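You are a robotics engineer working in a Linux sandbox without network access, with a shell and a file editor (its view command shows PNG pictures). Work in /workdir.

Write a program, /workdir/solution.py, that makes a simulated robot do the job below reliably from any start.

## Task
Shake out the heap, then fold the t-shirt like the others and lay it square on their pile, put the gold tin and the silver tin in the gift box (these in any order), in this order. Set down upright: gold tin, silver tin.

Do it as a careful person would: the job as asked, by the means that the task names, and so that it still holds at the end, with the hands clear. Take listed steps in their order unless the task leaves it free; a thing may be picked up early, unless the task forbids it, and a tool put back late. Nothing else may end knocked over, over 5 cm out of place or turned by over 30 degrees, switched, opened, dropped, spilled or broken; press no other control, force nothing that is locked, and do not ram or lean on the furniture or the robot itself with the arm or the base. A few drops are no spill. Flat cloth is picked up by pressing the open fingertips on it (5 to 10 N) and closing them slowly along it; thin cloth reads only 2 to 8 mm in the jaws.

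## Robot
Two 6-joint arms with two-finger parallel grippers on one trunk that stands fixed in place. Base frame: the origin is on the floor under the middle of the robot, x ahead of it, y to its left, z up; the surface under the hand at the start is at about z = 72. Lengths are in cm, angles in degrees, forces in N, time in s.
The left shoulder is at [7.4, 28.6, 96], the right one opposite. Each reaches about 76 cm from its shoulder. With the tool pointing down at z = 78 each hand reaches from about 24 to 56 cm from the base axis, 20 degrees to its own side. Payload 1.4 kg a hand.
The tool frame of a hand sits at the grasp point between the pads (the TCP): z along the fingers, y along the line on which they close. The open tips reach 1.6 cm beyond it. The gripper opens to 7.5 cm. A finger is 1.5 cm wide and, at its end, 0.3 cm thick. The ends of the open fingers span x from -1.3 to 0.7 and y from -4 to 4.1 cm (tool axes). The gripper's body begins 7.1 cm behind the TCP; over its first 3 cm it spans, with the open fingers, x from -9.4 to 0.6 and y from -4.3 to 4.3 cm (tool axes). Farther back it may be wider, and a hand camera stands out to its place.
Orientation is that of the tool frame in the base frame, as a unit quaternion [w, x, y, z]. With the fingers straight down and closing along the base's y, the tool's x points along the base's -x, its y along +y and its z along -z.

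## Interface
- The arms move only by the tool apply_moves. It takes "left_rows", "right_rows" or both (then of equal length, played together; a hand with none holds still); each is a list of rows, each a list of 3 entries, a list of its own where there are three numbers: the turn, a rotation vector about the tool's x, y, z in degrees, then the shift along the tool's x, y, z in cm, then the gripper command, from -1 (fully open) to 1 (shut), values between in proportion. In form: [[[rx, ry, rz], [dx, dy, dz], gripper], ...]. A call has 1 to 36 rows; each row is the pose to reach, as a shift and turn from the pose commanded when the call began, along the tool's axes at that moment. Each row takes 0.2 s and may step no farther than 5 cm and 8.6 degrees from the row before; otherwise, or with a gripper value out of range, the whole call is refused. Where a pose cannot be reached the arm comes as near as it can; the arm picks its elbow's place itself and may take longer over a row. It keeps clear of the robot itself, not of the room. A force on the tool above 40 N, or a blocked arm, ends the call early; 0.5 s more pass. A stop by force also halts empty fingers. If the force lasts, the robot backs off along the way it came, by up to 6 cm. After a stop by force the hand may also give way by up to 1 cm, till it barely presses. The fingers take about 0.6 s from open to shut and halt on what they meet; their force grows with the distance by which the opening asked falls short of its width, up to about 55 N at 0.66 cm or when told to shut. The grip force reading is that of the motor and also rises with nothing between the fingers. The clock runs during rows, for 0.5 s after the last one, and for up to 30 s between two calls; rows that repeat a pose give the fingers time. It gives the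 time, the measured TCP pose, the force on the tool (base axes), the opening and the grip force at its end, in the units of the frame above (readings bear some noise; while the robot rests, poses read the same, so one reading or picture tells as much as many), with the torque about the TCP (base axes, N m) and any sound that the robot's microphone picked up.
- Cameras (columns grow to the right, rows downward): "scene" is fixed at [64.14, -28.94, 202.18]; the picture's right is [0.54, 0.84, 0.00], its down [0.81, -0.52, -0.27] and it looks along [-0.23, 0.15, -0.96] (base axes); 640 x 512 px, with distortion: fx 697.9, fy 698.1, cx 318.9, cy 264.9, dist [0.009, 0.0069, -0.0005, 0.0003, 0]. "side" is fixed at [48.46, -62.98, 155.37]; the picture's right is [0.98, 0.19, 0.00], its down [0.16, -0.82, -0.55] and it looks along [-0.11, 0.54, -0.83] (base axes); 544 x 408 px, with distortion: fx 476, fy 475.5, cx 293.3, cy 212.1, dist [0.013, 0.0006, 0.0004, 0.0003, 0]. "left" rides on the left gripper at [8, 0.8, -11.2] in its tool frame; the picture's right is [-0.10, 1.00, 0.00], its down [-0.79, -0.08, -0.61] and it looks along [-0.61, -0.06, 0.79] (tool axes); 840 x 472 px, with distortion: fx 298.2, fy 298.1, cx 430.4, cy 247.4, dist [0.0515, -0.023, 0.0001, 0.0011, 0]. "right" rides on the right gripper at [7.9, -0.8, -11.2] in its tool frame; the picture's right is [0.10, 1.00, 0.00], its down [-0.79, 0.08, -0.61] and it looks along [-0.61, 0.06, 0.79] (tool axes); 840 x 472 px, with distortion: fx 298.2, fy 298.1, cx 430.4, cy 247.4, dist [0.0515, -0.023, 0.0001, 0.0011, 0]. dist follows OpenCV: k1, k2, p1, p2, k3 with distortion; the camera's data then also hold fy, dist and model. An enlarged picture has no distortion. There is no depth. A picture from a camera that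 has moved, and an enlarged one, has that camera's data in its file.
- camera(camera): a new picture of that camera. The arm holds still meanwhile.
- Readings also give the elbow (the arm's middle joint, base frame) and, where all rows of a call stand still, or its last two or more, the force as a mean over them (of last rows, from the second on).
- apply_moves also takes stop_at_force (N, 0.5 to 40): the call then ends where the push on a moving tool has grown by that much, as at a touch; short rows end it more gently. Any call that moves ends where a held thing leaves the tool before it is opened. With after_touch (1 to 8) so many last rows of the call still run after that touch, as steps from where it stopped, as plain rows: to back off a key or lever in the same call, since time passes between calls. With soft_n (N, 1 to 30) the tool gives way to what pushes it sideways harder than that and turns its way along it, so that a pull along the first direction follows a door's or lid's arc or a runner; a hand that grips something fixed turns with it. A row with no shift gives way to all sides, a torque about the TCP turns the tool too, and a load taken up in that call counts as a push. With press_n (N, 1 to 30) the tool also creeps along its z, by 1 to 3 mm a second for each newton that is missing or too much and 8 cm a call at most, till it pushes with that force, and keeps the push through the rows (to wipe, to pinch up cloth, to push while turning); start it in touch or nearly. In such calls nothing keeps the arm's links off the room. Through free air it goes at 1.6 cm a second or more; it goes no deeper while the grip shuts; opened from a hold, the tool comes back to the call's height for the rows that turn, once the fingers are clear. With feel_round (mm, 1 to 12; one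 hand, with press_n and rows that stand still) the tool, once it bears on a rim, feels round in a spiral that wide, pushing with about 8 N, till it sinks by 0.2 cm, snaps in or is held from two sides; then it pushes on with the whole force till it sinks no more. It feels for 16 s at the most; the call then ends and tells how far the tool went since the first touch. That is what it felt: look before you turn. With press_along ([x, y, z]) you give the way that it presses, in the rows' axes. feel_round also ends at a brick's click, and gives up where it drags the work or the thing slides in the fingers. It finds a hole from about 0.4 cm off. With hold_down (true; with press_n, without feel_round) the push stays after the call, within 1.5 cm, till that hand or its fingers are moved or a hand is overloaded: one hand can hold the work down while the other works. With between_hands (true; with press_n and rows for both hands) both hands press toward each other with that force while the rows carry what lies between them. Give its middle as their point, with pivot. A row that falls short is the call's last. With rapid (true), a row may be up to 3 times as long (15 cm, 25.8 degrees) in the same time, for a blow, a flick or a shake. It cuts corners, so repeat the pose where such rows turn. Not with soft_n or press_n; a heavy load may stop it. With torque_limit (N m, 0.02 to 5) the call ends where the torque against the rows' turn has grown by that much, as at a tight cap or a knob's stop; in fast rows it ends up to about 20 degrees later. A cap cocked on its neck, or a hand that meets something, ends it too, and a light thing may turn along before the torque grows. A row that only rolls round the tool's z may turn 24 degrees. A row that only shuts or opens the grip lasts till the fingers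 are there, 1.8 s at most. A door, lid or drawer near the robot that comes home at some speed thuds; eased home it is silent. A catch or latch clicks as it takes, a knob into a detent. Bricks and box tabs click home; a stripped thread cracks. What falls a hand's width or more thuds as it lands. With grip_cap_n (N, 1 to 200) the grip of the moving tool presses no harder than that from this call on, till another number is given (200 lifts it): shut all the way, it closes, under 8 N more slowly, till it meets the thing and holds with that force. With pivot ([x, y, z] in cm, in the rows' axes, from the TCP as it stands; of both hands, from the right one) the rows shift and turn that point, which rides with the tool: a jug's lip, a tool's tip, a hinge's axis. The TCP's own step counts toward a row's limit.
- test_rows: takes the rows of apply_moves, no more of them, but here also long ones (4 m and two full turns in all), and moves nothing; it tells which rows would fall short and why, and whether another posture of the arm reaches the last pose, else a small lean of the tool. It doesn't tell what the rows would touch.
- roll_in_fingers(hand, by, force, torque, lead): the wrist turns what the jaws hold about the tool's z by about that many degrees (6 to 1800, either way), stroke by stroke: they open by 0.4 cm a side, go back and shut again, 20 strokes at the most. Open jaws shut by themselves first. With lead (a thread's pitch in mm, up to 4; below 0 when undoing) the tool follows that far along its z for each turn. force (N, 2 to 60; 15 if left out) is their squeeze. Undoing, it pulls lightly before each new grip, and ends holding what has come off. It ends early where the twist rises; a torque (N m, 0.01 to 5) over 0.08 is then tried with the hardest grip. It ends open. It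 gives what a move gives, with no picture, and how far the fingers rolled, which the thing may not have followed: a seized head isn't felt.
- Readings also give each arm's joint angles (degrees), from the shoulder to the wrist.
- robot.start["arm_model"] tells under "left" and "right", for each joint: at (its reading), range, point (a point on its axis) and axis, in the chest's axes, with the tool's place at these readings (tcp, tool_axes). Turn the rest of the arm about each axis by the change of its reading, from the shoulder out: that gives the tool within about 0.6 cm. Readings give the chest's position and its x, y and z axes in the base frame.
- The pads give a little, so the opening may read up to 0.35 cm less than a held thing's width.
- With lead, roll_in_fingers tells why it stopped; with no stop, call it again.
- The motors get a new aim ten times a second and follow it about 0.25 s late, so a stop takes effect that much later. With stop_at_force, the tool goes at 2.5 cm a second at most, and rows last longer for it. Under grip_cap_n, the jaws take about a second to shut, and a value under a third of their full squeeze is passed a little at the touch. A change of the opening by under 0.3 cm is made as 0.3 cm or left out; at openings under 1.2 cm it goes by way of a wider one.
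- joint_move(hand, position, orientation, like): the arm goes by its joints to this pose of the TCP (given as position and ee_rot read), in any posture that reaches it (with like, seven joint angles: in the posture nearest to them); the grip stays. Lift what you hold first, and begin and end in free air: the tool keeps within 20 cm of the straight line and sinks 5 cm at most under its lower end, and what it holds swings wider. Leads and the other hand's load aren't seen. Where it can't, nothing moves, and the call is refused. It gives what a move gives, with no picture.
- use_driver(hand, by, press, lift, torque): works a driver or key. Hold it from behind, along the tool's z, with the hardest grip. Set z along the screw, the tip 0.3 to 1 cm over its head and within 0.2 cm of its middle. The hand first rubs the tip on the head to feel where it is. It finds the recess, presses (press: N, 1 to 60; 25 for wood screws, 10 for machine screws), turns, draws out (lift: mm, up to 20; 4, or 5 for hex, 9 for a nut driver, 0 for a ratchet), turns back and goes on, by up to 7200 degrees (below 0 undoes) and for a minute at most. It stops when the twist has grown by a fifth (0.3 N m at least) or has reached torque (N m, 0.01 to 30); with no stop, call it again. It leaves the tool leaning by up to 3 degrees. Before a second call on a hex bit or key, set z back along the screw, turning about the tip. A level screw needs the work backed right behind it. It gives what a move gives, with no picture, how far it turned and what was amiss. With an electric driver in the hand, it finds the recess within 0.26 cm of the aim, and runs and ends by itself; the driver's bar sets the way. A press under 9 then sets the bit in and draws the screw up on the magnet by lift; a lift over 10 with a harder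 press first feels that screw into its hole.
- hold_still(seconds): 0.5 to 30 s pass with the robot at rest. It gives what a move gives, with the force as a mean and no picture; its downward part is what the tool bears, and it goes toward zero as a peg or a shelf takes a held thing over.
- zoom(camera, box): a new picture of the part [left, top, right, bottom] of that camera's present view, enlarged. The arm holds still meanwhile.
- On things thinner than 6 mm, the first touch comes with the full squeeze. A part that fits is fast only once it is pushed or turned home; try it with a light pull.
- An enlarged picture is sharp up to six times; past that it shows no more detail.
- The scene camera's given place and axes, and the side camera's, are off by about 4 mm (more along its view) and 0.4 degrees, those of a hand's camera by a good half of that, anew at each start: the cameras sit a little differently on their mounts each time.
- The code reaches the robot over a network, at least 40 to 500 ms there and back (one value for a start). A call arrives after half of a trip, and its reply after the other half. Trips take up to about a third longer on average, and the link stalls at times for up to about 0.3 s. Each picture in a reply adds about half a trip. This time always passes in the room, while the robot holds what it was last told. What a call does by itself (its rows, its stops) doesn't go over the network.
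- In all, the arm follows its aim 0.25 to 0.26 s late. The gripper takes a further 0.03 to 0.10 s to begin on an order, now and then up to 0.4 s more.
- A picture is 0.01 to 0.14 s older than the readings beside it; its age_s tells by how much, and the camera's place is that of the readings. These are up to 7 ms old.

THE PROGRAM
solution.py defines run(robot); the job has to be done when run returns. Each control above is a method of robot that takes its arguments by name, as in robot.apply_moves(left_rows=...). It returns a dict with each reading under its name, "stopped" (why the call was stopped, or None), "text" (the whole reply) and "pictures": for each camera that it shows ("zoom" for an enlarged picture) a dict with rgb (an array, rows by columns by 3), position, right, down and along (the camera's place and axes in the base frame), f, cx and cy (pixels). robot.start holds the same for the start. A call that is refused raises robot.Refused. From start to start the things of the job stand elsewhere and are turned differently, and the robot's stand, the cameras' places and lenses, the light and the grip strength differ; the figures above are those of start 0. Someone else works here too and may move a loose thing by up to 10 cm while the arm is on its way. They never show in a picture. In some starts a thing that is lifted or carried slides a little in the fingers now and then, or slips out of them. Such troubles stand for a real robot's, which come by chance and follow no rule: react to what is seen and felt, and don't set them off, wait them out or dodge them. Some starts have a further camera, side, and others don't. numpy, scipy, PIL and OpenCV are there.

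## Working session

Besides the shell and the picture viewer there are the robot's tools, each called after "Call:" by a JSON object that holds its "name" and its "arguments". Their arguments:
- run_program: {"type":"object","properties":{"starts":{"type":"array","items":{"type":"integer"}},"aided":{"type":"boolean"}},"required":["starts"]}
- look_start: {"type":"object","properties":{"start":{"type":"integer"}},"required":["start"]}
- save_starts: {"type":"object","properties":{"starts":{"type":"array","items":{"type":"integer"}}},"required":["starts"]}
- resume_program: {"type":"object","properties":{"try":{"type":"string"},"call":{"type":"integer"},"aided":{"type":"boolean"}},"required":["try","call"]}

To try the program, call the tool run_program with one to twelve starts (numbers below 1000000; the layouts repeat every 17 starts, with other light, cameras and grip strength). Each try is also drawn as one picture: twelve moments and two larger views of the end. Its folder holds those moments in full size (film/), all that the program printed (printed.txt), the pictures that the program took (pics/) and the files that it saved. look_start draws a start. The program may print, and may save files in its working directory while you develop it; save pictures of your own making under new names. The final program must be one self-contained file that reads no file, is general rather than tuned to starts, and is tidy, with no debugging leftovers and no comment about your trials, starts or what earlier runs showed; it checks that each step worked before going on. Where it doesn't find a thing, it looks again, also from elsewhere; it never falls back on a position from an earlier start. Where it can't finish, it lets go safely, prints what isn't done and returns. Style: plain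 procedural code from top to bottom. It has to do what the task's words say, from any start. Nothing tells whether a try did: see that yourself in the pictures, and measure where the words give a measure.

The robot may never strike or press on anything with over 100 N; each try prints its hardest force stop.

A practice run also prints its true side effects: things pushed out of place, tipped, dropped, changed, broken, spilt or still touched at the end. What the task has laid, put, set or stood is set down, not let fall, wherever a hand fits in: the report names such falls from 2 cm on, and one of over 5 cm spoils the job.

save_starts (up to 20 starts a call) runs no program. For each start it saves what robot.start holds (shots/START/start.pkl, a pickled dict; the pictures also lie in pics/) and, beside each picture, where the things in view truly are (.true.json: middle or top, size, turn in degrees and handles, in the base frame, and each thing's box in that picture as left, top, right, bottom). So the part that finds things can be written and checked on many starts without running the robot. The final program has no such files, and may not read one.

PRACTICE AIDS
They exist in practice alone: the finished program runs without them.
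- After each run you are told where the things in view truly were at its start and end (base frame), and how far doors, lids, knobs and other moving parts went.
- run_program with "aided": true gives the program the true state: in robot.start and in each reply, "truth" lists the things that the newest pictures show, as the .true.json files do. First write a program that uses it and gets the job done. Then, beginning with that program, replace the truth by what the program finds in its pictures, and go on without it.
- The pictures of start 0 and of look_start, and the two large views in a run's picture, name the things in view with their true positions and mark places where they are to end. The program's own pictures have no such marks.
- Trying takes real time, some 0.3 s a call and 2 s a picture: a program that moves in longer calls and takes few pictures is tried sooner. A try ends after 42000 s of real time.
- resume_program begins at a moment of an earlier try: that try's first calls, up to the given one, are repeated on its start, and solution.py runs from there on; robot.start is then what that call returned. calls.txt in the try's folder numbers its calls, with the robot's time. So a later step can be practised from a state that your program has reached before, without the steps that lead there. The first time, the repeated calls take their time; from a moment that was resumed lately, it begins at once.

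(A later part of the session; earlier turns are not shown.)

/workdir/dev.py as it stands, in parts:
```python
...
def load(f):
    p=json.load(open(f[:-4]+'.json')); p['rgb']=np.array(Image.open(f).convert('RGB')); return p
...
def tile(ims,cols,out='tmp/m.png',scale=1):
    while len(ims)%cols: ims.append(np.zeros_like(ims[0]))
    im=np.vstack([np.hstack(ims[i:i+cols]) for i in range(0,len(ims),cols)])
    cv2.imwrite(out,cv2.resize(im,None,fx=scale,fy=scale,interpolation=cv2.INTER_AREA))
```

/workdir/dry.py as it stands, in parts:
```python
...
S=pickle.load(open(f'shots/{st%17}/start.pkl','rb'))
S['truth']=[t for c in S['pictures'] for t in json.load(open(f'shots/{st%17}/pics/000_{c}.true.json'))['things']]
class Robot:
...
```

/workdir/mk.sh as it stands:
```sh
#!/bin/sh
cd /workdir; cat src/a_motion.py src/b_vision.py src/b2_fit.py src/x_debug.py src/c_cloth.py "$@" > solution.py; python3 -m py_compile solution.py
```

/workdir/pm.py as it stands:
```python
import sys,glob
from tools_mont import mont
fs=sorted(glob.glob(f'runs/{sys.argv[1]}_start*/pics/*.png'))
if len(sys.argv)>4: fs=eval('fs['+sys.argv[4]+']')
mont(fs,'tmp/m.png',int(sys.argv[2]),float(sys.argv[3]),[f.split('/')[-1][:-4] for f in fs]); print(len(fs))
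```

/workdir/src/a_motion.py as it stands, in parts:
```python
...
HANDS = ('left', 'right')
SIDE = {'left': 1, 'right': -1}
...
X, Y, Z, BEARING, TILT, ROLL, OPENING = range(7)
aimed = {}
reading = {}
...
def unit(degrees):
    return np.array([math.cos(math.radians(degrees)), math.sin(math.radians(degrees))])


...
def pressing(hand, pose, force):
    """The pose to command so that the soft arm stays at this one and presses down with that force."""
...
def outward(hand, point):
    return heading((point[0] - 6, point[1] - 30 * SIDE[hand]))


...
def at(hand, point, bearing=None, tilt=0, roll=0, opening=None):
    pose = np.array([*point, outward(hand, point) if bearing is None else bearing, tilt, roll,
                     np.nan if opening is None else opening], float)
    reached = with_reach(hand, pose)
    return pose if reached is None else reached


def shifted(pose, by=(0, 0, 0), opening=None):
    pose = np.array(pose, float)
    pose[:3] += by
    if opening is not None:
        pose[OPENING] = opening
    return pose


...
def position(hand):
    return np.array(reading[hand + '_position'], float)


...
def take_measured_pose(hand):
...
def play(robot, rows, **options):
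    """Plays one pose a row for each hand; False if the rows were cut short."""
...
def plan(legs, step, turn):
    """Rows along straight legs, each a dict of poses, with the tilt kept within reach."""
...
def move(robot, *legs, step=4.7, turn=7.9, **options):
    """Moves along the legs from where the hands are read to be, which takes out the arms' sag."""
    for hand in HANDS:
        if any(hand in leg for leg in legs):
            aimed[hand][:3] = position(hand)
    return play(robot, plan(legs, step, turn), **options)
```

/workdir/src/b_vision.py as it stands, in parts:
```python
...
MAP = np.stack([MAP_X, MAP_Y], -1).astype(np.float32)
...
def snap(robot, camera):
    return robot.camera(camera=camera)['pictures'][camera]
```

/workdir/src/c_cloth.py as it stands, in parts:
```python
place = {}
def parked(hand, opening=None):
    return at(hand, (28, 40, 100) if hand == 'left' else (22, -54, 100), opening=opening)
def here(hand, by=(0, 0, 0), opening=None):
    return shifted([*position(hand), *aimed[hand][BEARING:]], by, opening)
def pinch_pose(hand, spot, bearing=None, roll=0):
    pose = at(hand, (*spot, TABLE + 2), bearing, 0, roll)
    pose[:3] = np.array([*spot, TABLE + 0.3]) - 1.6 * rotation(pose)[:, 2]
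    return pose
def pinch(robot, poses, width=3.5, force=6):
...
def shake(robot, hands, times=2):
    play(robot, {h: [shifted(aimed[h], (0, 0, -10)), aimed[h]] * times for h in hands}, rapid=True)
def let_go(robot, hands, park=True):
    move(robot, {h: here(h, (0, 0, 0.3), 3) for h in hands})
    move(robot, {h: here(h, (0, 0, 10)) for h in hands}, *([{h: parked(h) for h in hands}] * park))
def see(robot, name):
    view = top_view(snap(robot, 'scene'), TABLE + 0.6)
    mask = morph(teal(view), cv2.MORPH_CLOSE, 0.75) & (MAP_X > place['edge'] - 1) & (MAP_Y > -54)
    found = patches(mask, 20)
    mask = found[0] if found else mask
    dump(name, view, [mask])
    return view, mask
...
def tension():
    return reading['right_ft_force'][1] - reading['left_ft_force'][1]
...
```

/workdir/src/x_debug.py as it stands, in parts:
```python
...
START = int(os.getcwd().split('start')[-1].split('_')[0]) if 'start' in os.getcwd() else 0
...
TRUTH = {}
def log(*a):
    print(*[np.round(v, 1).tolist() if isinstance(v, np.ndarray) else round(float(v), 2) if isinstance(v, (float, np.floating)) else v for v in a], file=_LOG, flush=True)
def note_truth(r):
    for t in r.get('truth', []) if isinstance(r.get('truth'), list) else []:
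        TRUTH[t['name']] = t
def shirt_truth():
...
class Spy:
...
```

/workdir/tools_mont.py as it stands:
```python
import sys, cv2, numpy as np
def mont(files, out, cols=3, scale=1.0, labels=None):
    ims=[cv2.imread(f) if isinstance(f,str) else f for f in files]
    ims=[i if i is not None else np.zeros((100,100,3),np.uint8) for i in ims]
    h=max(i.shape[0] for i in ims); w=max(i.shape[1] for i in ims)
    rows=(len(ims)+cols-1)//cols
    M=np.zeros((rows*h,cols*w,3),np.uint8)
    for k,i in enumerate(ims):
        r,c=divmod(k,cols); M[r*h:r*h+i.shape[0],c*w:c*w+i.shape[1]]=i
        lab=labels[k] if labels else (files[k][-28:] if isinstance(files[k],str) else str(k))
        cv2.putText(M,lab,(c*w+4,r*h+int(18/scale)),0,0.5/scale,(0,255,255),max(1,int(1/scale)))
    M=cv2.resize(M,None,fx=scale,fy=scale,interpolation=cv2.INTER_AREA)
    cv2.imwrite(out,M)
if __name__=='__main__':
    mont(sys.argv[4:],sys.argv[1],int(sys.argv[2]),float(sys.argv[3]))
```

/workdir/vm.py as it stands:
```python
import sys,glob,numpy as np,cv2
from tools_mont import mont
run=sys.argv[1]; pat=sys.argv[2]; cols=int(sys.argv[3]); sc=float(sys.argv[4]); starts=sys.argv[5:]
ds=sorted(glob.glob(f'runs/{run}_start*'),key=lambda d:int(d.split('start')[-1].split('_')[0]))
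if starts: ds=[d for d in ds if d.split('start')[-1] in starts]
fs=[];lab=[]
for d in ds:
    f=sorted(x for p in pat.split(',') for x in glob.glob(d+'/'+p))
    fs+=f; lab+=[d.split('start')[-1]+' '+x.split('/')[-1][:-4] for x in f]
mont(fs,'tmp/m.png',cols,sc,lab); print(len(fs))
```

View /workdir/tmp/m.png

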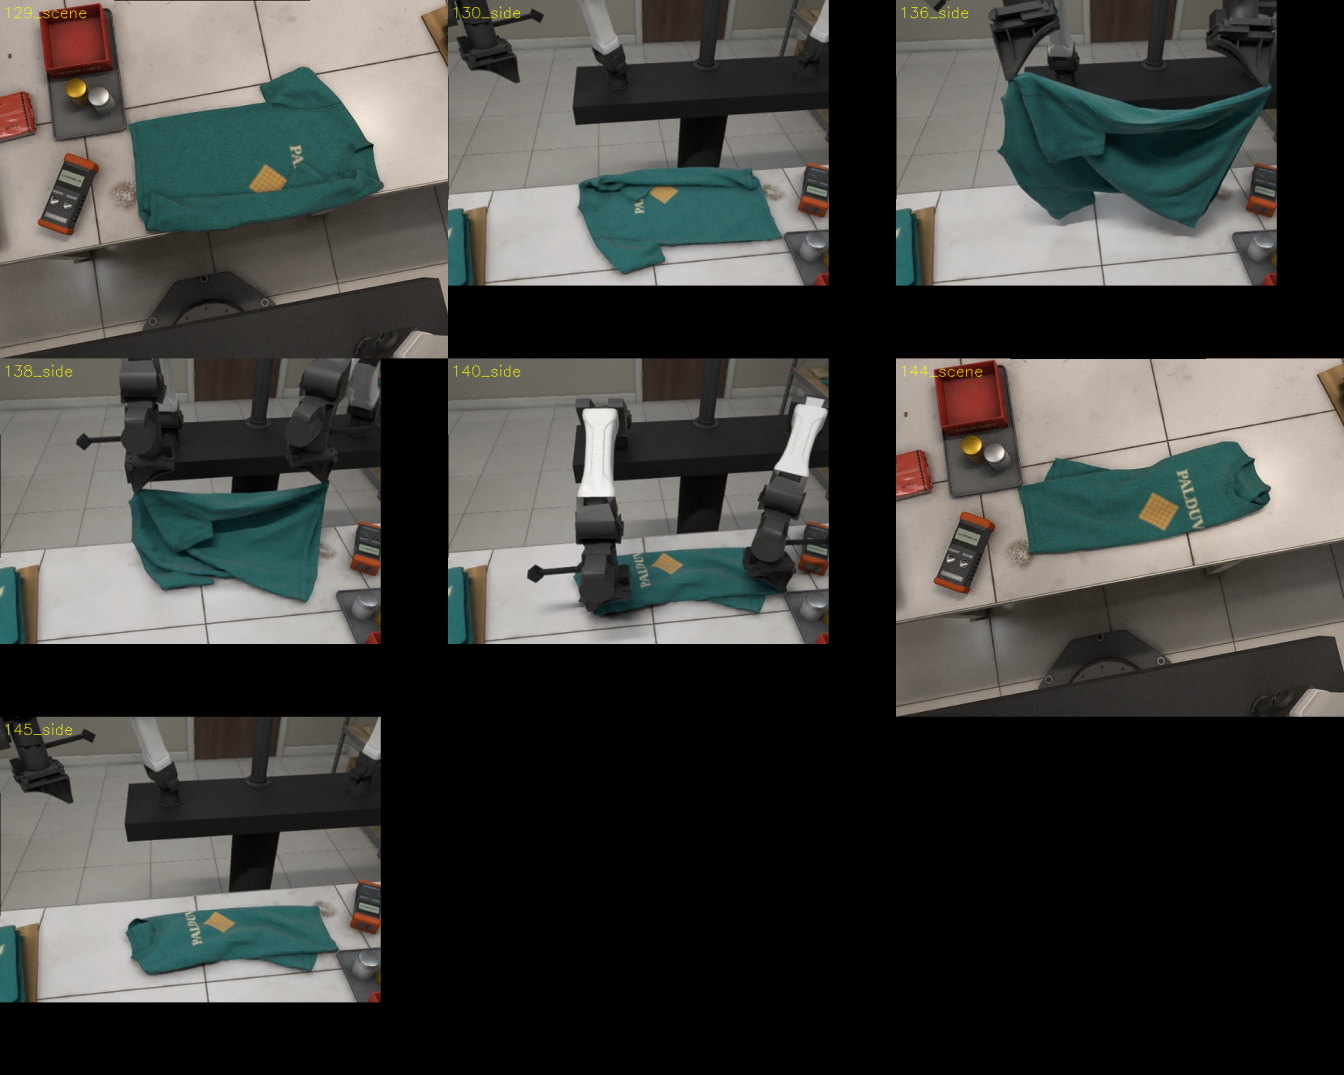

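```bash
cd /workdir
sed -i 's/(17.3, 45.3)/(17.3, 48)/; s/np.arange(0, 46)/np.arange(0, 49)/' src/b2_fit.py
cat > src/e12.py <<'E'


def apart(): return float(np.linalg.norm(position('left') - position('right')))
def ridge(x, z, width, middle):
    return {h: at(h, (x, middle + SIDE[h] * width / 2, z), -SIDE[h] * 12, 0, -SIDE[h] * 78) for h in HANDS}
def run(robot):
    robot = Spy(robot); reading.update(robot.start); place['edge'] = 33
    aimed['left'] = np.array([50, 4.4, 114, -12, 46, -78, 0.]); aimed['right'] = np.array([50, -38.4, 114, 12, 32, 78, 0.])
    middle = -18.5; width = 47.5
    move(robot, ridge(50, 116, width, middle))
    log('tension', tension(), apart())
    shake(robot, HANDS)
    snap(robot, 'side')
    a = 35; w = 24
    move(robot, ridge(a + 17, 72 + w + 17, width, middle), ridge(a, 72 + w, width, middle), step=2.5)
    snap(robot, 'side')
    move(robot, ridge(a + 14, 82, width - 1, middle), ridge(a + 20, 77, width - 3.5, middle), ridge(a + 22, 75.5, width - 4.5, middle), step=2.5)
    let_go(robot, HANDS)
    view, mask = see(robot, 'strip'); snap(robot, 'side')
    points = MAP[mask]; y = (points[:, 1].min() + points[:, 1].max()) / 2
    row = points[abs(points[:, 1] - y) < 2]
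    spot = np.array([(row[:, 0].min() + row[:, 0].max()) / 2, y]); log('spot', spot, np.ptp(points, axis=0), np.ptp(row, axis=0))
    pinch(robot, {'right': pinch_pose('right', spot, 0)}, 7.4, 10)
    move(robot, {'right': here('right', (0, 0, 28))}, step=3)
    snap(robot, 'side')
    move(robot, {'right': at('right', (62, -25, 101), 0, 60, 90)}, step=3)
    snap(robot, 'side')
    move(robot, {'right': at('right', (62, -25, 97), 0, 60, 90)}, {'right': at('right', (40, -25, 77), 0, 45, 90)}, step=2.5)
    snap(robot, 'side')
    move(robot, {'right': here('right', (0, 0, 0), 3)})
    move(robot, {'right': here('right', (-4, 0, 4), 3)}, {'right': here('right', (-4, 0, 14), 3)}, {'right': parked('right')})
    see(robot, 'half'); snap(robot, 'side')
E
./mk.sh src/e12.py
```

```text
(no output)
```

Call:
{"name": "resume_program", "arguments": {"try": "015_start11", "call": 104, "aided": true}}

```text
start 11: the program ran to its end; ended at 260 s after 22 calls; force stops 0; side effects: none; picture: runs/016_start11/film.png
truly, at the start (base frame, cm): teal promo t-shirt middle [56.3, -47.1, 75.6], its own corners (two of the hem, then the upper outer ends) [[55.9, -54.5, 72.3], [54.2, -45.9, 74.0], [66.4, -45.6, 72.1], [48.6, -52.5, 72.1]], the middle of its top edge [61.1, -37.8, 72.3], 17% lying open; gold tin middle [42.8, -5.8, 75.3], turned -90.0 degrees; gift box top [56.3, -9.4, 72.8], turned -90.0 degrees; silver tin middle [42.8, -13.2, 75.3], turned -90.0 degrees; barcode reader clear key middle [41.6, 18.8, 76.3], slid to -0.0 (shut 0.0, open 0.2); barcode reader power key middle [43.0, 21.2, 76.3], slid to -0.0 (shut 0.0, open 0.2); barcode reader middle [44.0, 19.0, 74.2], turned -30.0 degrees; gift tray middle [50.3, -9.5, 72.5], turned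 -90.0 degrees; gift box middle [56.3, -9.4, 74.9], turned -90.0 degrees
truly, at the end (base frame, cm): teal promo t-shirt middle [52.5, -26.9, 74.6], its own corners (two of the hem, then the upper outer ends) [[58.0, -23.1, 73.0], [54.5, -25.4, 72.1], [57.2, -34.8, 72.1], [57.4, -26.9, 76.1]], the middle of its top edge [59.7, -27.0, 72.6], 24% lying open; gold tin middle [63.8, 13.8, 75.3], turned -94.0 degrees; gift box top [74.9, 13.0, 72.8], turned -92.0 degrees; silver tin middle [61.4, 9.6, 75.3], turned -91.0 degrees; barcode reader power key middle [43.0, 21.2, 76.3], slid to -0.0 (shut 0.0, open 0.2); barcode reader clear key middle [41.6, 18.8, 76.3], slid to -0.0 (shut 0.0, open 0.2); barcode reader middle [44.0, 19.0, 74.2], turned -30.0 degrees; strawberry wafer pack middle [62.0, 33.5, 73.1], turned -86.0 degrees
truly, parts that move: barcode reader clear key slides from 0 (shut) to 2 (open) mm: -0 at the start, -0 to -0 on the way, -0 at the end; barcode reader power key slides from 0 (shut) to 2 (open) mm: -0 at the start, -0 to -0 on the way, -0 at the end
```

```bash
cd /workdir; cut -c1-240 runs/016_start11/log.txt; python3 pm.py 016 3 0.7 1:
```

```text
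1  t=214.6 real 11 n 1  l [50.0, 5.2, 116.0] b-12 t48 err[-0.2, -0.7, -1.6] 2deg F[2.0, -2.8, 2.1] w0.13 | r [50.0, -42.2, 116.0] b12 t38 err[0.4, 0.2, -1.3] 2deg F[0.8, -0.2, -0.1] w0.18
tension 2.6 46.61
2 shake t=216.1 real 30 n 4  l [50.0, 5.2, 116.0] b-12 t48 err[0.2, -0.4, -1.2] 1deg F[0.1, -0.5, -1.5] w0.13 | r [50.0, -42.2, 116.0] b12 t38 err[0.2, 0.3, -0.4] 1deg F[-0.2, 0.5, -1.6] w0.18
3  camera side
4  t=219.4 real 71 n 12  l [35.0, 5.2, 96.0] b-12 t0 err[0.1, 0.1, 0.7] 2deg F[0.7, -2.0, 0.2] w0.10 | r [35.0, -42.2, 96.0] b12 t0 err[0.2, 0.6, 0.0] 3deg F[0.6, 1.9, -1.1] w0.18
5  camera side
6  t=223.4 real 124 n 15  l [57.0, 3.0, 75.5] b-12 t20 err[-1.0, 1.0, 0.1] 1deg F[-0.7, 0.1, 0.2] w0.13 | r [57.0, -40.0, 75.5] b12 t0 err[-0.1, -0.6, 0.6] 1deg F[-2.1, 1.1, -0.1] w0.18
7 let_go t=224.7 real 139 n 1  l [56.0, 4.0, 75.9] b-12 t20 err[0.2, 0.0, -0.2] 1deg F[-0.7, 0.9, -0.5] w3.02 | r [56.9, -40.6, 76.4] b12 t0 err[0.1, -0.1, 0.0] 1deg F[-1.8, -0.3, 1.0] w2.99
8 let_go t=229.8 real 147 n 22  l [28.0, 40.0, 100.0] b24 t0 err[0.0, -0.4, -0.0] 2deg F[-1.3, -0.9, -1.6] w3.02 | r [22.0, -54.0, 100.0] b-56 t0 err[0.1, -0.2, -0.9] 2deg F[-0.1, 0.1, 0.1] w2.99
9 see camera scene [[51, 5, 72], [48, 1, 72], [50, -30, 72], [46, -30, 73]] neck [47.0, -43.7, 72.4] open 0.58
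10  camera side
spot [47.20000076293945, -20.399999618530273] [23.0, 50.20000076293945] [23.0, 3.799999952316284]
11 pinch t=233.3 real 150 n 12  r [47.2, -20.4, 77.9] b0 t0 err[-0.1, 0.4, 1.5] 1deg F[-1.0, 0.1, 1.0] w7.36
12 pinch t=242.5 real 294 n 12  r [47.2, -20.4, 75.9] b0 t0 err[-0.5, -0.2, -1.6] 1deg F[3.4, 0.5, -1.2] w0.44
13  t=245.2 real 332 n 10  r [46.7, -20.6, 102.3] b0 t14 err[0.3, -0.1, -0.3] 2deg F[0.1, 0.2, -1.7] w0.44
14  camera side
15  t=248.7 real 376 n 13  r [62.0, -25.0, 101.0] b0 t60 err[-0.2, 0.5, 0.7] 1deg F[1.0, 0.7, 0.5] w0.44
16  camera side
17  t=252.3 real 418 n 14  r [40.0, -25.0, 77.0] b0 t45 err[0.6, -0.2, 0.8] 1deg F[1.4, -1.1, 0.5] w0.44
18  camera side
19  t=253.6 real 438 n 1  r [40.6, -25.2, 77.8] b0 t45 err[-0.1, 0.0, -0.1] 1deg F[-0.7, -0.7, 0.4] w3.04
20  t=259.0 real 452 n 24  r [22.0, -54.0, 100.0] b-56 t0 err[-0.1, -0.2, -0.5] 1deg F[-1.5, 2.1, -0.2] w3.04
21 see camera scene [[58, -23, 73], [54, -25, 72], [57, -35, 72], [57, -27, 76]] neck [59.7, -27.0, 72.6] open 0.24
22  camera side
8
```

View /workdir/tmp/m.png

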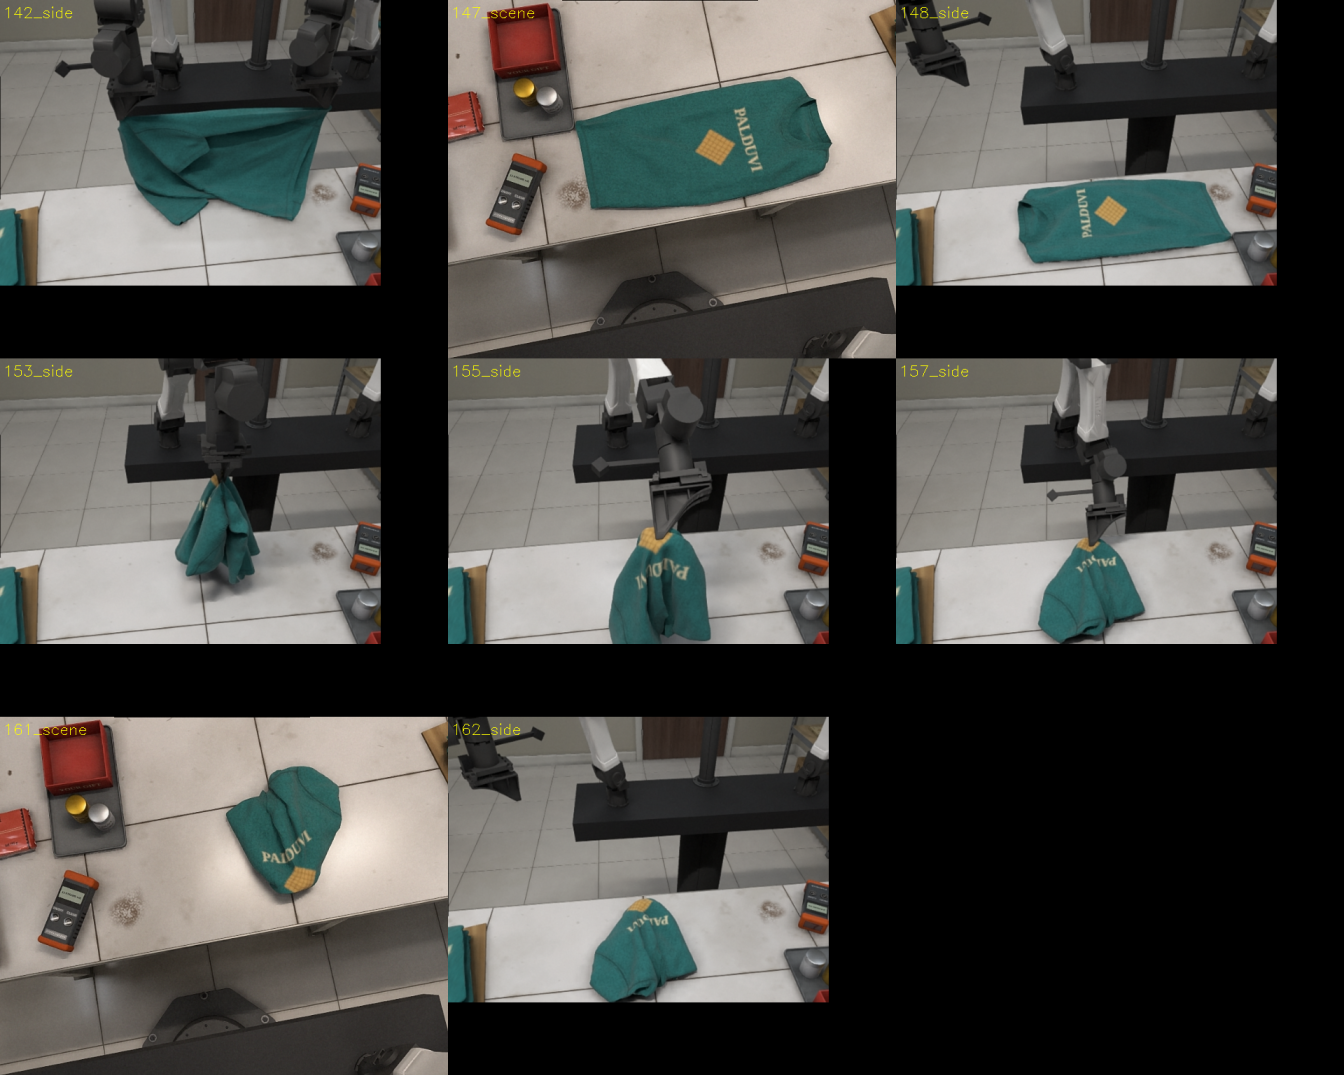

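```bash
cd /workdir
python3 - <<'E'
from dev import *
seen=set(); ims=[]
for s in range(17):
    for f in sorted(glob.glob(f'shots/{s}/pics/*.true.json')):
        for t in json.load(open(f))['things']:
            if t['name'] not in seen: seen.add(t['name']); print(s,t)
            if t['name'].startswith('folded') and t['centre'][2]>77 and len(ims)<12:
                p=load(f.replace('.true.json','.png')); b=t['box']; c=((b[0]+b[2])//2,(b[1]+b[3])//2)
                im=cv2.getRectSubPix(p['rgb'][:,:,::-1].copy(),(260,260),c); im=cv2.resize(im,(340,340),interpolation=cv2.INTER_CUBIC)
                cv2.putText(im,f'{s} '+f.split('_')[-1][:5],(2,14),0,.5,(0,0,255)); ims.append(im)
tile(ims,4)
E
```

```text
0 {'name': 'teal promo t-shirt', 'centre': [53.8, -41.2, 75.5], 'corners': [[62.4, -36.0, 78.1], [54.1, -31.5, 75.3], [41.4, -42.3, 72.3], [50.9, -52.6, 72.3]], 'top_z': 82.3, 'own_corners': [[59.9, -38.7, 72.1], [54.8, -43.4, 72.1], [43.0, -40.1, 72.1], [51.4, -37.2, 72.1]], 'lies_open': 0.17, 'neck': [52.3, -39.0, 79.7], 'box': [112, 242, 238, 365]}
0 {'name': 'gold tin', 'centre': [42.5, 0.9, 75.3], 'size': [4.1, 4.1, 5.8], 'yaw': -113.0, 'tilt': 0, 'foot_top_z': [72.4, 78.2], 'box': [398, 211, 429, 258]}
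0 {'name': 'gift box', 'top': [53.4, -7.9, 72.8], 'size': [11.6, 11.6], 'yaw': -113.0}
0 {'name': 'silver tin', 'centre': [39.6, -5.9, 75.3], 'size': [4.1, 4.1, 5.8], 'yaw': -113.0, 'tilt': 0, 'foot_top_z': [72.4, 78.2], 'box': [346, 198, 380, 245]}
0 {'name': 'barcode reader clear key', 'centre': [36.6, 23.8, 76.3], 'handles': [[36.6, 23.8, 76.5]], 'moves': 'slides', 'axis': [0.0, 0.0, -1.0], 'now': -0.0, 'shut_open': [0.0, 0.2], 'box': [591, 172, 609, 187]}
0 {'name': 'barcode reader power key', 'centre': [38.0, 26.2, 76.3], 'handles': [[38.0, 26.2, 76.5]], 'moves': 'slides', 'axis': [0.0, 0.0, -1.0], 'now': -0.0, 'shut_open': [0.0, 0.2], 'box': [610, 181, 628, 196]}
0 {'name': 'barcode reader', 'centre': [39.0, 24.0, 74.2], 'size': [15.1, 6.2, 4.4], 'yaw': -30.0, 'tilt': 0, 'foot_top_z': [72.0, 76.4], 'box': [533, 121, 665, 247]}
0 {'name': 'gift tray', 'centre': [47.9, -5.5, 72.5], 'size': [15.0, 27.0, 1.1], 'yaw': -113.0, 'tilt': 0, 'foot_top_z': [72.0, 73.1], 'box': [333, 165, 452, 318]}
2 {'name': 'strawberry wafer pack', 'centre': [52.0, 48.5, 73.1], 'size': [18.6, 8.8, 2.1], 'yaw': -86.0, 'tilt': 0, 'foot_top_z': [72.0, 74.1], 'box': [406, 230, 511, 288]}Traceback (most recent call last):
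  File "<stdin>", line 11, in <module>
  File "/workdir/dev.py", line 32, in tile
    im=np.vstack([np.hstack(ims[i:i+cols]) for i in range(0,len(ims),cols)])
    return _nx.concatenate(arrs, 0, dtype=dtype, casting=casting)
           ~~~~~~~~~~~~~~~^^^^^^^^^^^^^^^^^^^^^^^^^^^^^^^^^^^^^^^
ValueError: need at least one array to concatenate
```

View /workdir/tmp/m.png

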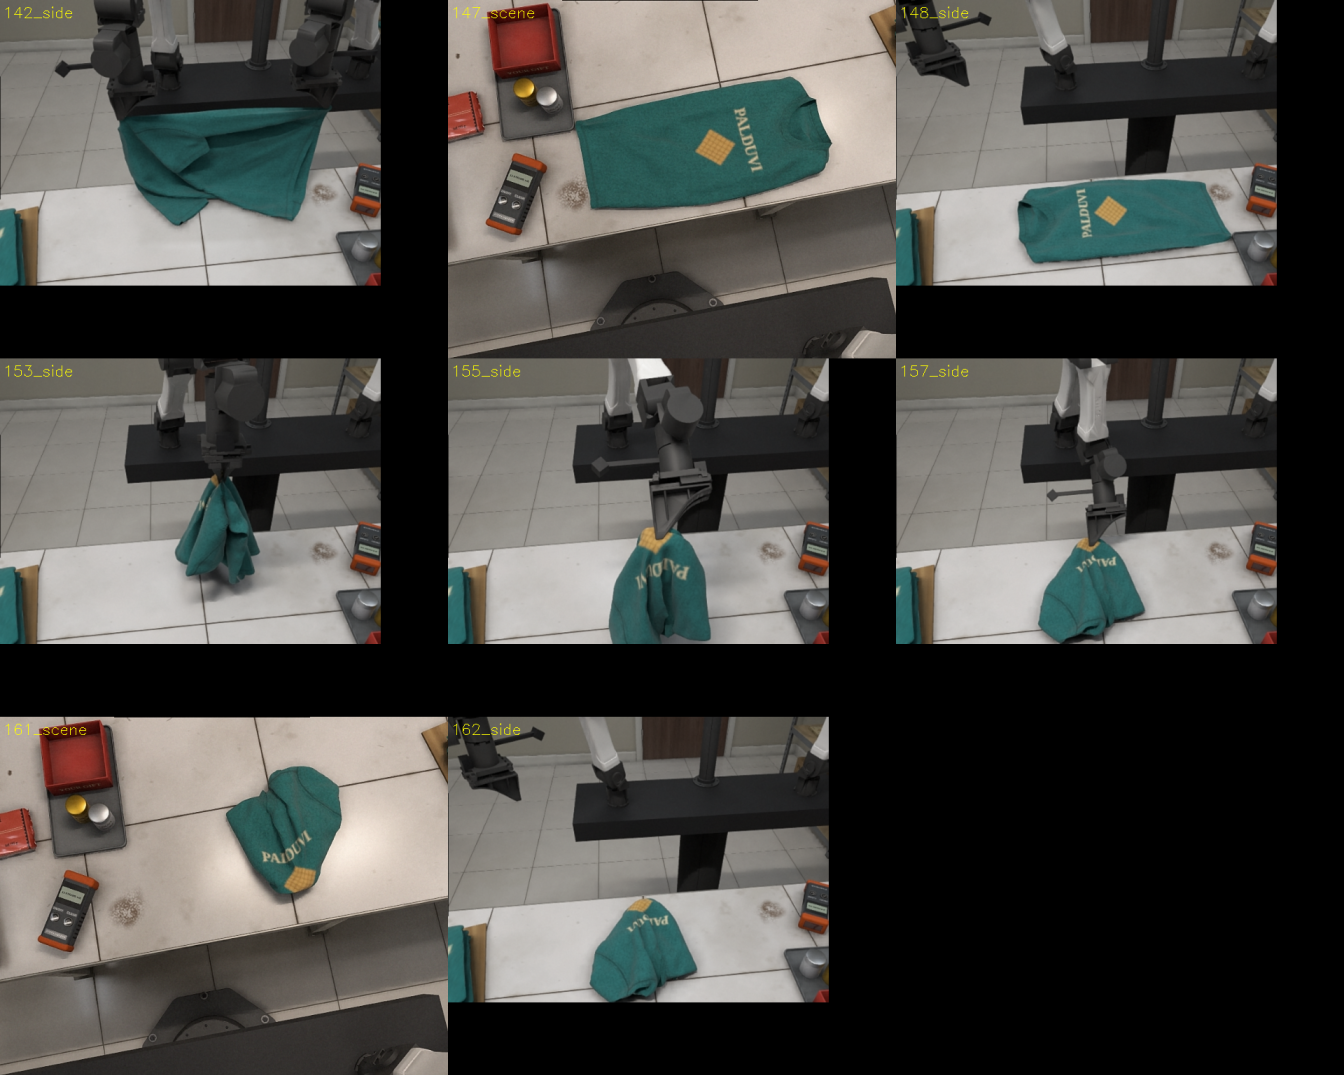

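```bash
cd /workdir; python3 - <<'E'
from dev import *
fs=[sorted(glob.glob(f'runs/007_start{s}/pics/*right.png')) for s in (1,3,5,9)]
print([[x[-14:] for x in f] for f in fs])
ims=[cv2.imread(f[1] if len(f)>1 else f[0]) for f in fs]
tile(ims,2,scale=.8)
E
grep -o "folded teal t-shirt[^;]*" -r runs/007_start3/printed.txt runs/007_start3/log.txt | head; grep -h -i "fold\|board" runs/007_start3/log.txt | cut -c1-400 | head -5
```

```text
[['/000_right.png', '/017_right.png', '/019_right.png', '/043_right.png'], ['/000_right.png', '/016_right.png', '/019_right.png', '/038_right.png'], ['/000_right.png', '/017_right.png', '/019_right.png', '/035_right.png'], ['/000_right.png', '/018_right.png', '/020_right.png', '/038_right.png']]
```

View /workdir/tmp/m.png

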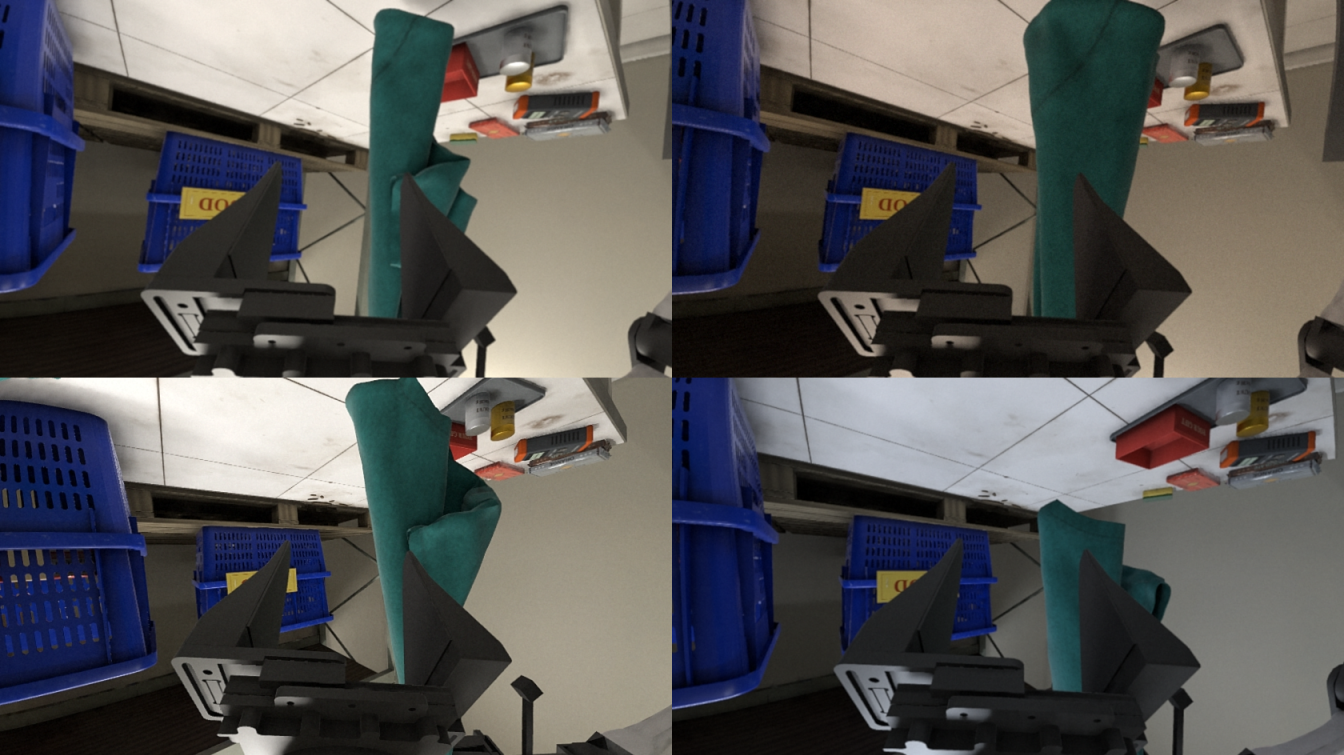

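```bash
cd /workdir; python3 - <<'E'
s=open('src/x_debug.py').read()
s=s.replace("        TRUTH[t['name']] = t","        TRUTH[t['name'] + (' %d' % round((t['centre'][2] - 73.6) / 2.1) if t['name'].startswith('folded') else '')] = t")
open('src/x_debug.py','w').write(s)
E
cat > src/e13.py <<'E'


PILES = {9: (41.8, -69.1, -21), 3: (41.5, -69, -8), 2: (46, -60, -21), 14: (44.1, -73, -7)}
def run(robot):
    robot = Spy(robot); reading.update(robot.start)
    for h in HANDS: take_measured_pose(h)
    *c, yaw = PILES[START]; c = np.array(c); f, l = unit(yaw), unit(yaw + 90)
    def look(d=26):
        b = outward('right', c)
        move(robot, {'right': here('right', (0, 0, 10))}, {'right': at('right', (*(c - d * unit(b)), 104), b, 12, 0, 7.5)})
        snap(robot, 'right')
        log('PILE', [(k, t['centre'], t['yaw']) for k, t in TRUTH.items() if k.startswith('folded')], [k for k in TRUTH if 'board' in k or 'mat' in k])
    look()
    if START == 9:
        p = pinch_pose('right', c + 15.5 * l - 4 * f); p[OPENING] = 0
        move(robot, {'right': shifted(p, (0, 0, 12))}, {'right': shifted(p, (0, 0, 2))})
        q = shifted(pressing('right', p, 3), opening=0)
        move(robot, {'right': q}, step=1)
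        snap(robot, 'right')
        play(robot, plan([{'right': shifted(q, (*(-6 * l), 0))}], 1, 7), stop_at_force=15)
        snap(robot, 'right')
    if START == 3:
        p = at('right', (*(c - 3 * f), 80.4), None, 0, 0, 5)
        move(robot, {'right': shifted(p, (0, 0, 10))}, {'right': shifted(p, (0, 0, 2))})
        q = shifted(pressing('right', p, 10), opening=5)
        move(robot, {'right': q}, step=1)
        play(robot, plan([{'right': shifted(q, (*(6 * l), 0))}], 1, 7))
        snap(robot, 'right')
    if START == 14:
        p = at('right', (*(c + 14 * l - 4 * f), 75), None, 0, 0, 0)
        move(robot, {'right': shifted(p, (0, 0, 12))}, {'right': shifted(p, (0, 0, 1))})
        move(robot, {'right': p}, step=1)
        play(robot, plan([{'right': shifted(p, (*(-7 * l), 0))}], 1, 7), stop_at_force=15)
        snap(robot, 'right')
    move(robot, {'right': here('right', (*(2 * l * (START != 3)), 3))})
    look()
E
./mk.sh src/e13.py
```

```text
(no output)
```

Call:
{"name": "run_program", "arguments": {"starts": [9,3,14], "aided": true}}

```text
start 9: the program ran to its end; ended at 16 s after 10 calls; force stops 0; side effects: none; picture: runs/017_start9/film.png
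truly, at the start (base frame, cm): teal promo t-shirt middle [40.2, -33.9, 75.5], its own corners (two of the hem, then the upper outer ends) [[34.1, -36.4, 72.1], [39.2, -31.6, 72.1], [51.0, -34.9, 72.1], [42.5, -37.8, 72.1]], the middle of its top edge [41.7, -36.1, 79.6], 17% lying open; gold tin middle [27.5, 11.6, 75.3], turned -81.0 degrees; gift box top [41.5, 10.0, 72.8], turned -81.0 degrees; silver tin middle [28.7, 4.3, 75.3], turned -81.0 degrees; barcode reader power key middle [28.0, 36.2, 76.3], slid to -0.0 (shut 0.0, open 0.2); barcode reader clear key middle [26.6, 33.8, 76.3], slid to -0.0 (shut 0.0, open 0.2); barcode reader middle [29.0, 34.0, 74.2], turned -30.0 degrees; strawberry wafer pack middle [47.0, 48.5, 73.1], turned -86.0 degrees; gift box middle [41.5, 10.0, 74.9], turned -81.0 degrees; gift tray middle [35.5, 9.1, 72.5], turned -81.0 degrees
truly, at the end (base frame, cm): teal promo t-shirt middle [40.2, -33.9, 75.5], its own corners (two of the hem, then the upper outer ends) [[34.1, -36.4, 72.1], [39.2, -31.6, 72.1], [51.0, -34.9, 72.1], [42.5, -37.8, 72.1]], the middle of its top edge [41.7, -36.1, 79.6], 17% lying open; gold tin middle [27.5, 11.6, 75.3], turned -81.0 degrees; gift box top [41.5, 10.0, 72.8], turned -81.0 degrees; silver tin middle [28.7, 4.3, 75.3], turned -81.0 degrees; barcode reader power key middle [28.0, 36.2, 76.3], slid to -0.0 (shut 0.0, open 0.2); barcode reader clear key middle [26.6, 33.8, 76.3], slid to -0.0 (shut 0.0, open 0.2); barcode reader middle [29.0, 34.0, 74.2], turned -30.0 degrees; strawberry wafer pack middle [47.0, 48.5, 73.1], turned -86.0 degrees; folded teal t-shirt middle [40.7, -70.3, 77.8], turned -114.0 degrees; folded teal t-shirt middle [42.3, -69.0, 75.7], turned -110.0 degrees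; folded teal t-shirt middle [41.6, -69.2, 73.6], turned -113.0 degrees; gift box middle [41.5, 10.0, 74.9], turned -81.0 degrees; t-shirt board middle [41.8, -69.2, 72.3], turned -111.0 degrees; gift tray middle [35.5, 9.1, 72.5], turned -81.0 degrees
truly, parts that move: barcode reader power key slides from 0 (shut) to 2 (open) mm: -0 at the start, -0 to -0 on the way, -0 at the end; barcode reader clear key slides from 0 (shut) to 2 (open) mm: -0 at the start, -0 to -0 on the way, -0 at the end

start 3: the program ran to its end; ended at 14 s after 9 calls; force stops 0; side effects: none; picture: runs/017_start3/film.png
truly, at the start (base frame, cm): teal promo t-shirt middle [45.2, -33.9, 75.5], its own corners (two of the hem, then the upper outer ends) [[39.1, -36.4, 72.1], [44.2, -31.6, 72.1], [56.0, -34.9, 72.1], [47.5, -37.8, 72.1]], the middle of its top edge [46.7, -36.1, 79.6], 17% lying open; gold tin middle [33.2, 9.6, 75.3], turned -88.0 degrees; gift box top [46.8, 6.4, 72.8], turned -88.0 degrees; silver tin middle [33.4, 2.2, 75.3], turned -88.0 degrees; gift tray middle [40.8, 6.2, 72.5], turned -88.0 degrees; gift box middle [46.8, 6.4, 74.9], turned -88.0 degrees; barcode reader clear key middle [31.6, 33.8, 76.3], slid to -0.0 (shut 0.0, open 0.2); barcode reader middle [34.0, 34.0, 74.2], turned -30.0 degrees; barcode reader power key middle [33.0, 36.2, 76.3], slid to -0.0 (shut 0.0, open 0.2)
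truly, at the end (base frame, cm): teal promo t-shirt middle [45.2, -33.9, 75.5], its own corners (two of the hem, then the upper outer ends) [[39.1, -36.4, 72.1], [44.2, -31.6, 72.1], [56.0, -34.9, 72.1], [47.5, -37.8, 72.1]], the middle of its top edge [46.7, -36.1, 79.6], 17% lying open; gold tin middle [33.2, 9.6, 75.3], turned -88.0 degrees; gift box top [46.8, 6.4, 72.8], turned -88.0 degrees; silver tin middle [33.4, 2.2, 75.3], turned -88.0 degrees; gift tray middle [40.8, 6.2, 72.5], turned -88.0 degrees; gift box middle [46.8, 6.4, 74.9], turned -88.0 degrees; folded teal t-shirt middle [41.6, -65.4, 77.8], turned -99.0 degrees; barcode reader clear key middle [31.6, 33.8, 76.3], slid to -0.0 (shut 0.0, open 0.2); folded teal t-shirt middle [42.0, -65.6, 75.7], turned -98.0 degrees; barcode reader middle [34.0, 34.0, 74.2], turned -30.0 degrees; folded teal t-shirt middle [41.4, -66.3, 73.6], turned -101.0 degrees; barcode reader power key middle [33.0, 36.2, 76.3], slid to -0.0 (shut 0.0, open 0.2); t-shirt board middle [41.5, -69.0, 72.3], turned -98.0 degrees
truly, parts that move: barcode reader clear key slides from 0 (shut) to 2 (open) mm: -0 at the start, -0 to -0 on the way, -0 at the end; barcode reader power key slides from 0 (shut) to 2 (open) mm: -0 at the start, -0 to -0 on the way, -0 at the end

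start 14: the program ran to its end; ended at 15 s after 9 calls; force stops 0; side effects: none; picture: runs/017_start14/film.png
truly, at the start (base frame, cm): teal promo t-shirt middle [48.8, -36.1, 75.5], its own corners (two of the hem, then the upper outer ends) [[54.9, -33.7, 72.1], [49.8, -38.4, 72.1], [38.0, -35.1, 72.1], [46.4, -32.2, 72.1]], the middle of its top edge [47.3, -34.0, 79.7], 17% lying open; gold tin middle [34.7, 2.9, 75.3], turned -76.0 degrees; gift box top [48.7, 2.6, 72.8], turned -76.0 degrees; silver tin middle [36.5, -4.3, 75.3], turned -76.0 degrees; barcode reader clear key middle [31.6, 28.8, 76.3], slid to -0.0 (shut 0.0, open 0.2); barcode reader power key middle [33.0, 31.2, 76.3], slid to -0.0 (shut 0.0, open 0.2); barcode reader middle [34.0, 29.0, 74.2], turned -30.0 degrees; gift tray middle [42.9, 1.1, 72.5], turned -76.0 degrees; gift box middle [48.7, 2.6, 74.9], turned -76.0 degrees; strawberry wafer pack middle [52.0, 43.5, 73.1], turned -86.0 degrees
truly, at the end (base frame, cm): teal promo t-shirt middle [48.8, -36.1, 75.5], its own corners (two of the hem, then the upper outer ends) [[54.9, -33.7, 72.1], [49.8, -38.4, 72.1], [38.0, -35.1, 72.1], [46.4, -32.2, 72.1]], the middle of its top edge [47.3, -34.0, 79.7], 17% lying open; gold tin middle [34.7, 2.9, 75.3], turned -76.0 degrees; gift box top [48.7, 2.6, 72.8], turned -76.0 degrees; silver tin middle [36.5, -4.3, 75.3], turned -76.0 degrees; barcode reader clear key middle [31.6, 28.8, 76.3], slid to -0.0 (shut 0.0, open 0.2); barcode reader power key middle [33.0, 31.2, 76.3], slid to -0.0 (shut 0.0, open 0.2); barcode reader middle [34.0, 29.0, 74.2], turned -30.0 degrees; gift tray middle [42.9, 1.1, 72.5], turned -76.0 degrees; gift box middle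 [48.7, 2.6, 74.9], turned -76.0 degrees; folded teal t-shirt middle [43.4, -78.9, 77.8], turned -97.0 degrees; folded teal t-shirt middle [44.0, -77.7, 75.7], turned -95.0 degrees; t-shirt board middle [44.1, -73.1, 72.3], turned -98.0 degrees; folded teal t-shirt middle [43.4, -78.3, 73.6], turned -98.0 degrees; strawberry wafer pack middle [52.0, 43.5, 73.1], turned -86.0 degrees
truly, parts that move: barcode reader clear key slides from 0 (shut) to 2 (open) mm: -0 at the start, -0 to -0 on the way, -0 at the end; barcode reader power key slides from 0 (shut) to 2 (open) mm: -0 at the start, -0 to -0 on the way, -0 at the end
```

```bash
cd /workdir; for s in 9 3 14; do echo == $s; cut -c1-260 runs/017_start$s/log.txt; done; python3 vm.py 017 'pics/00[1-9]_right.png,pics/01*_right.png' 3 0.55
```

```text
== 9
1 look t=3.2 real 2 n 12  r [24.2, -49.9, 104.0] b-48 t12 err[-0.1, 0.1, -0.5] 1deg F[-0.7, 2.2, -1.6] w7.51
2 look camera right
PILE [('folded teal t-shirt 2', [41.8, -69.1, 77.8], -111.0), ('folded teal t-shirt 1', [42.4, -69.0, 75.7], -110.0), ('folded teal t-shirt 0', [41.6, -69.2, 73.6], -113.0)] ['t-shirt board']
3  t=6.2 real 5 n 9  r [43.6, -53.2, 75.9] b-32 t0 err[0.5, 0.0, 1.1] 1deg F[0.6, -0.8, 1.2] w0.00
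4  t=7.8 real 7 n 4  r [43.4, -53.1, 73.0] b-32 t-1 err[0.2, -0.1, 0.5] 1deg F[0.9, -1.6, 5.9] w0.00
5  camera right
6  t=11.3 real 12 n 7  r [41.2, -58.7, 73.0] b-32 t-1 err[1.2, 2.6, 0.5] 5deg F[0.0, 4.4, 4.6] w0.00
7  camera right
8  t=12.9 real 17 n 1  r [43.2, -54.2, 76.5] b-32 t-1 err[-1.8, -1.9, -2.4] 2deg F[1.7, -1.8, -0.9] w0.00
9 look t=15.5 real 19 n 9  r [24.2, -49.9, 104.0] b-48 t12 err[0.6, -0.8, 1.0] 1deg F[0.3, -1.4, -0.3] w7.51
10 look camera right
PILE [('folded teal t-shirt 2', [40.7, -70.3, 77.8], -114.0), ('folded teal t-shirt 1', [42.3, -69.0, 75.7], -110.0), ('folded teal t-shirt 0', [41.6, -69.2, 73.6], -113.0)] ['t-shirt board']
== 3
1 look t=2.7 real 2 n 10  r [24.0, -49.8, 104.0] b-48 t12 err[-0.2, 0.2, -0.5] 1deg F[-0.1, 0.6, -0.5] w7.50
2 look camera right
PILE [('folded teal t-shirt 2', [41.5, -69.0, 77.8], -98.0), ('folded teal t-shirt 1', [42.0, -69.1, 75.7], -97.0), ('folded teal t-shirt 0', [41.4, -69.8, 73.6], -100.0)] ['t-shirt board']
3  t=5.9 real 5 n 8  r [38.5, -68.6, 82.4] b-50 t8 err[0.5, -0.1, 0.1] 1deg F[1.9, -2.1, -0.3] w5.03
4  t=8.1 real 10 n 7  r [37.6, -67.5, 76.7] b-50 t3 err[0.9, -0.8, 3.5] 4deg F[1.7, -3.4, 10.7] w5.03
5  t=10.2 real 17 n 7  r [38.4, -61.5, 76.7] b-50 t3 err[0.7, -5.0, 3.6] 11deg F[-0.2, -6.0, 11.6] w5.00
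6  camera right
7  t=11.5 real 21 n 1  r [39.1, -66.5, 83.3] b-50 t5 err[-0.3, 2.5, -2.8] 5deg F[1.0, -3.4, 4.2] w5.02
8 look t=14.0 real 26 n 9  r [24.0, -49.8, 104.0] b-48 t12 err[-0.3, 2.1, -0.5] 0deg F[0.5, -0.4, 0.9] w7.50
9 look camera right
PILE [('folded teal t-shirt 2', [41.6, -65.4, 77.8], -99.0), ('folded teal t-shirt 1', [42.0, -65.6, 75.7], -98.0), ('folded teal t-shirt 0', [41.4, -66.3, 73.6], -101.0)] ['t-shirt board']
== 14
1 look t=3.0 real 2 n 12  r [26.9, -53.5, 104.0] b-48 t12 err[-0.4, 0.4, -0.1] 1deg F[-1.2, 1.0, -1.1] w7.50
2 look camera right
PILE [('folded teal t-shirt 2', [44.1, -73.0, 77.8], -97.0), ('folded teal t-shirt 1', [44.6, -73.1, 75.7], -96.0), ('folded teal t-shirt 0', [44.0, -73.8, 73.6], -99.0)] ['t-shirt board']
3  t=5.7 real 5 n 9  r [41.8, -58.6, 76.0] b-39 t0 err[0.6, -0.6, 0.9] 1deg F[0.4, 0.0, 0.5] w0.00
4  t=7.0 real 8 n 3  r [41.8, -58.6, 75.0] b-39 t0 err[0.2, 0.0, -0.1] 1deg F[0.7, 0.5, 0.9] w0.00
5  t=10.5 real 19 n 8  r [41.0, -65.6, 75.0] b-39 t4 err[0.2, 1.0, -0.2] 1deg F[3.0, -0.3, 4.4] w0.00
6  camera right
7  t=11.7 real 22 n 1  r [41.4, -62.6, 77.8] b-39 t4 err[-1.1, -0.6, -2.1] 2deg F[1.0, -2.2, -0.6] w0.00
8 look t=14.3 real 23 n 9  r [26.9, -53.5, 104.0] b-48 t12 err[1.0, -0.4, 0.7] 1deg F[1.2, -0.5, 0.8] w7.50
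9 look camera right
PILE [('folded teal t-shirt 2', [43.4, -78.9, 77.8], -97.0), ('folded teal t-shirt 1', [44.0, -77.7, 75.7], -95.0), ('folded teal t-shirt 0', [43.4, -78.3, 73.6], -98.0)] ['t-shirt board']
10
```

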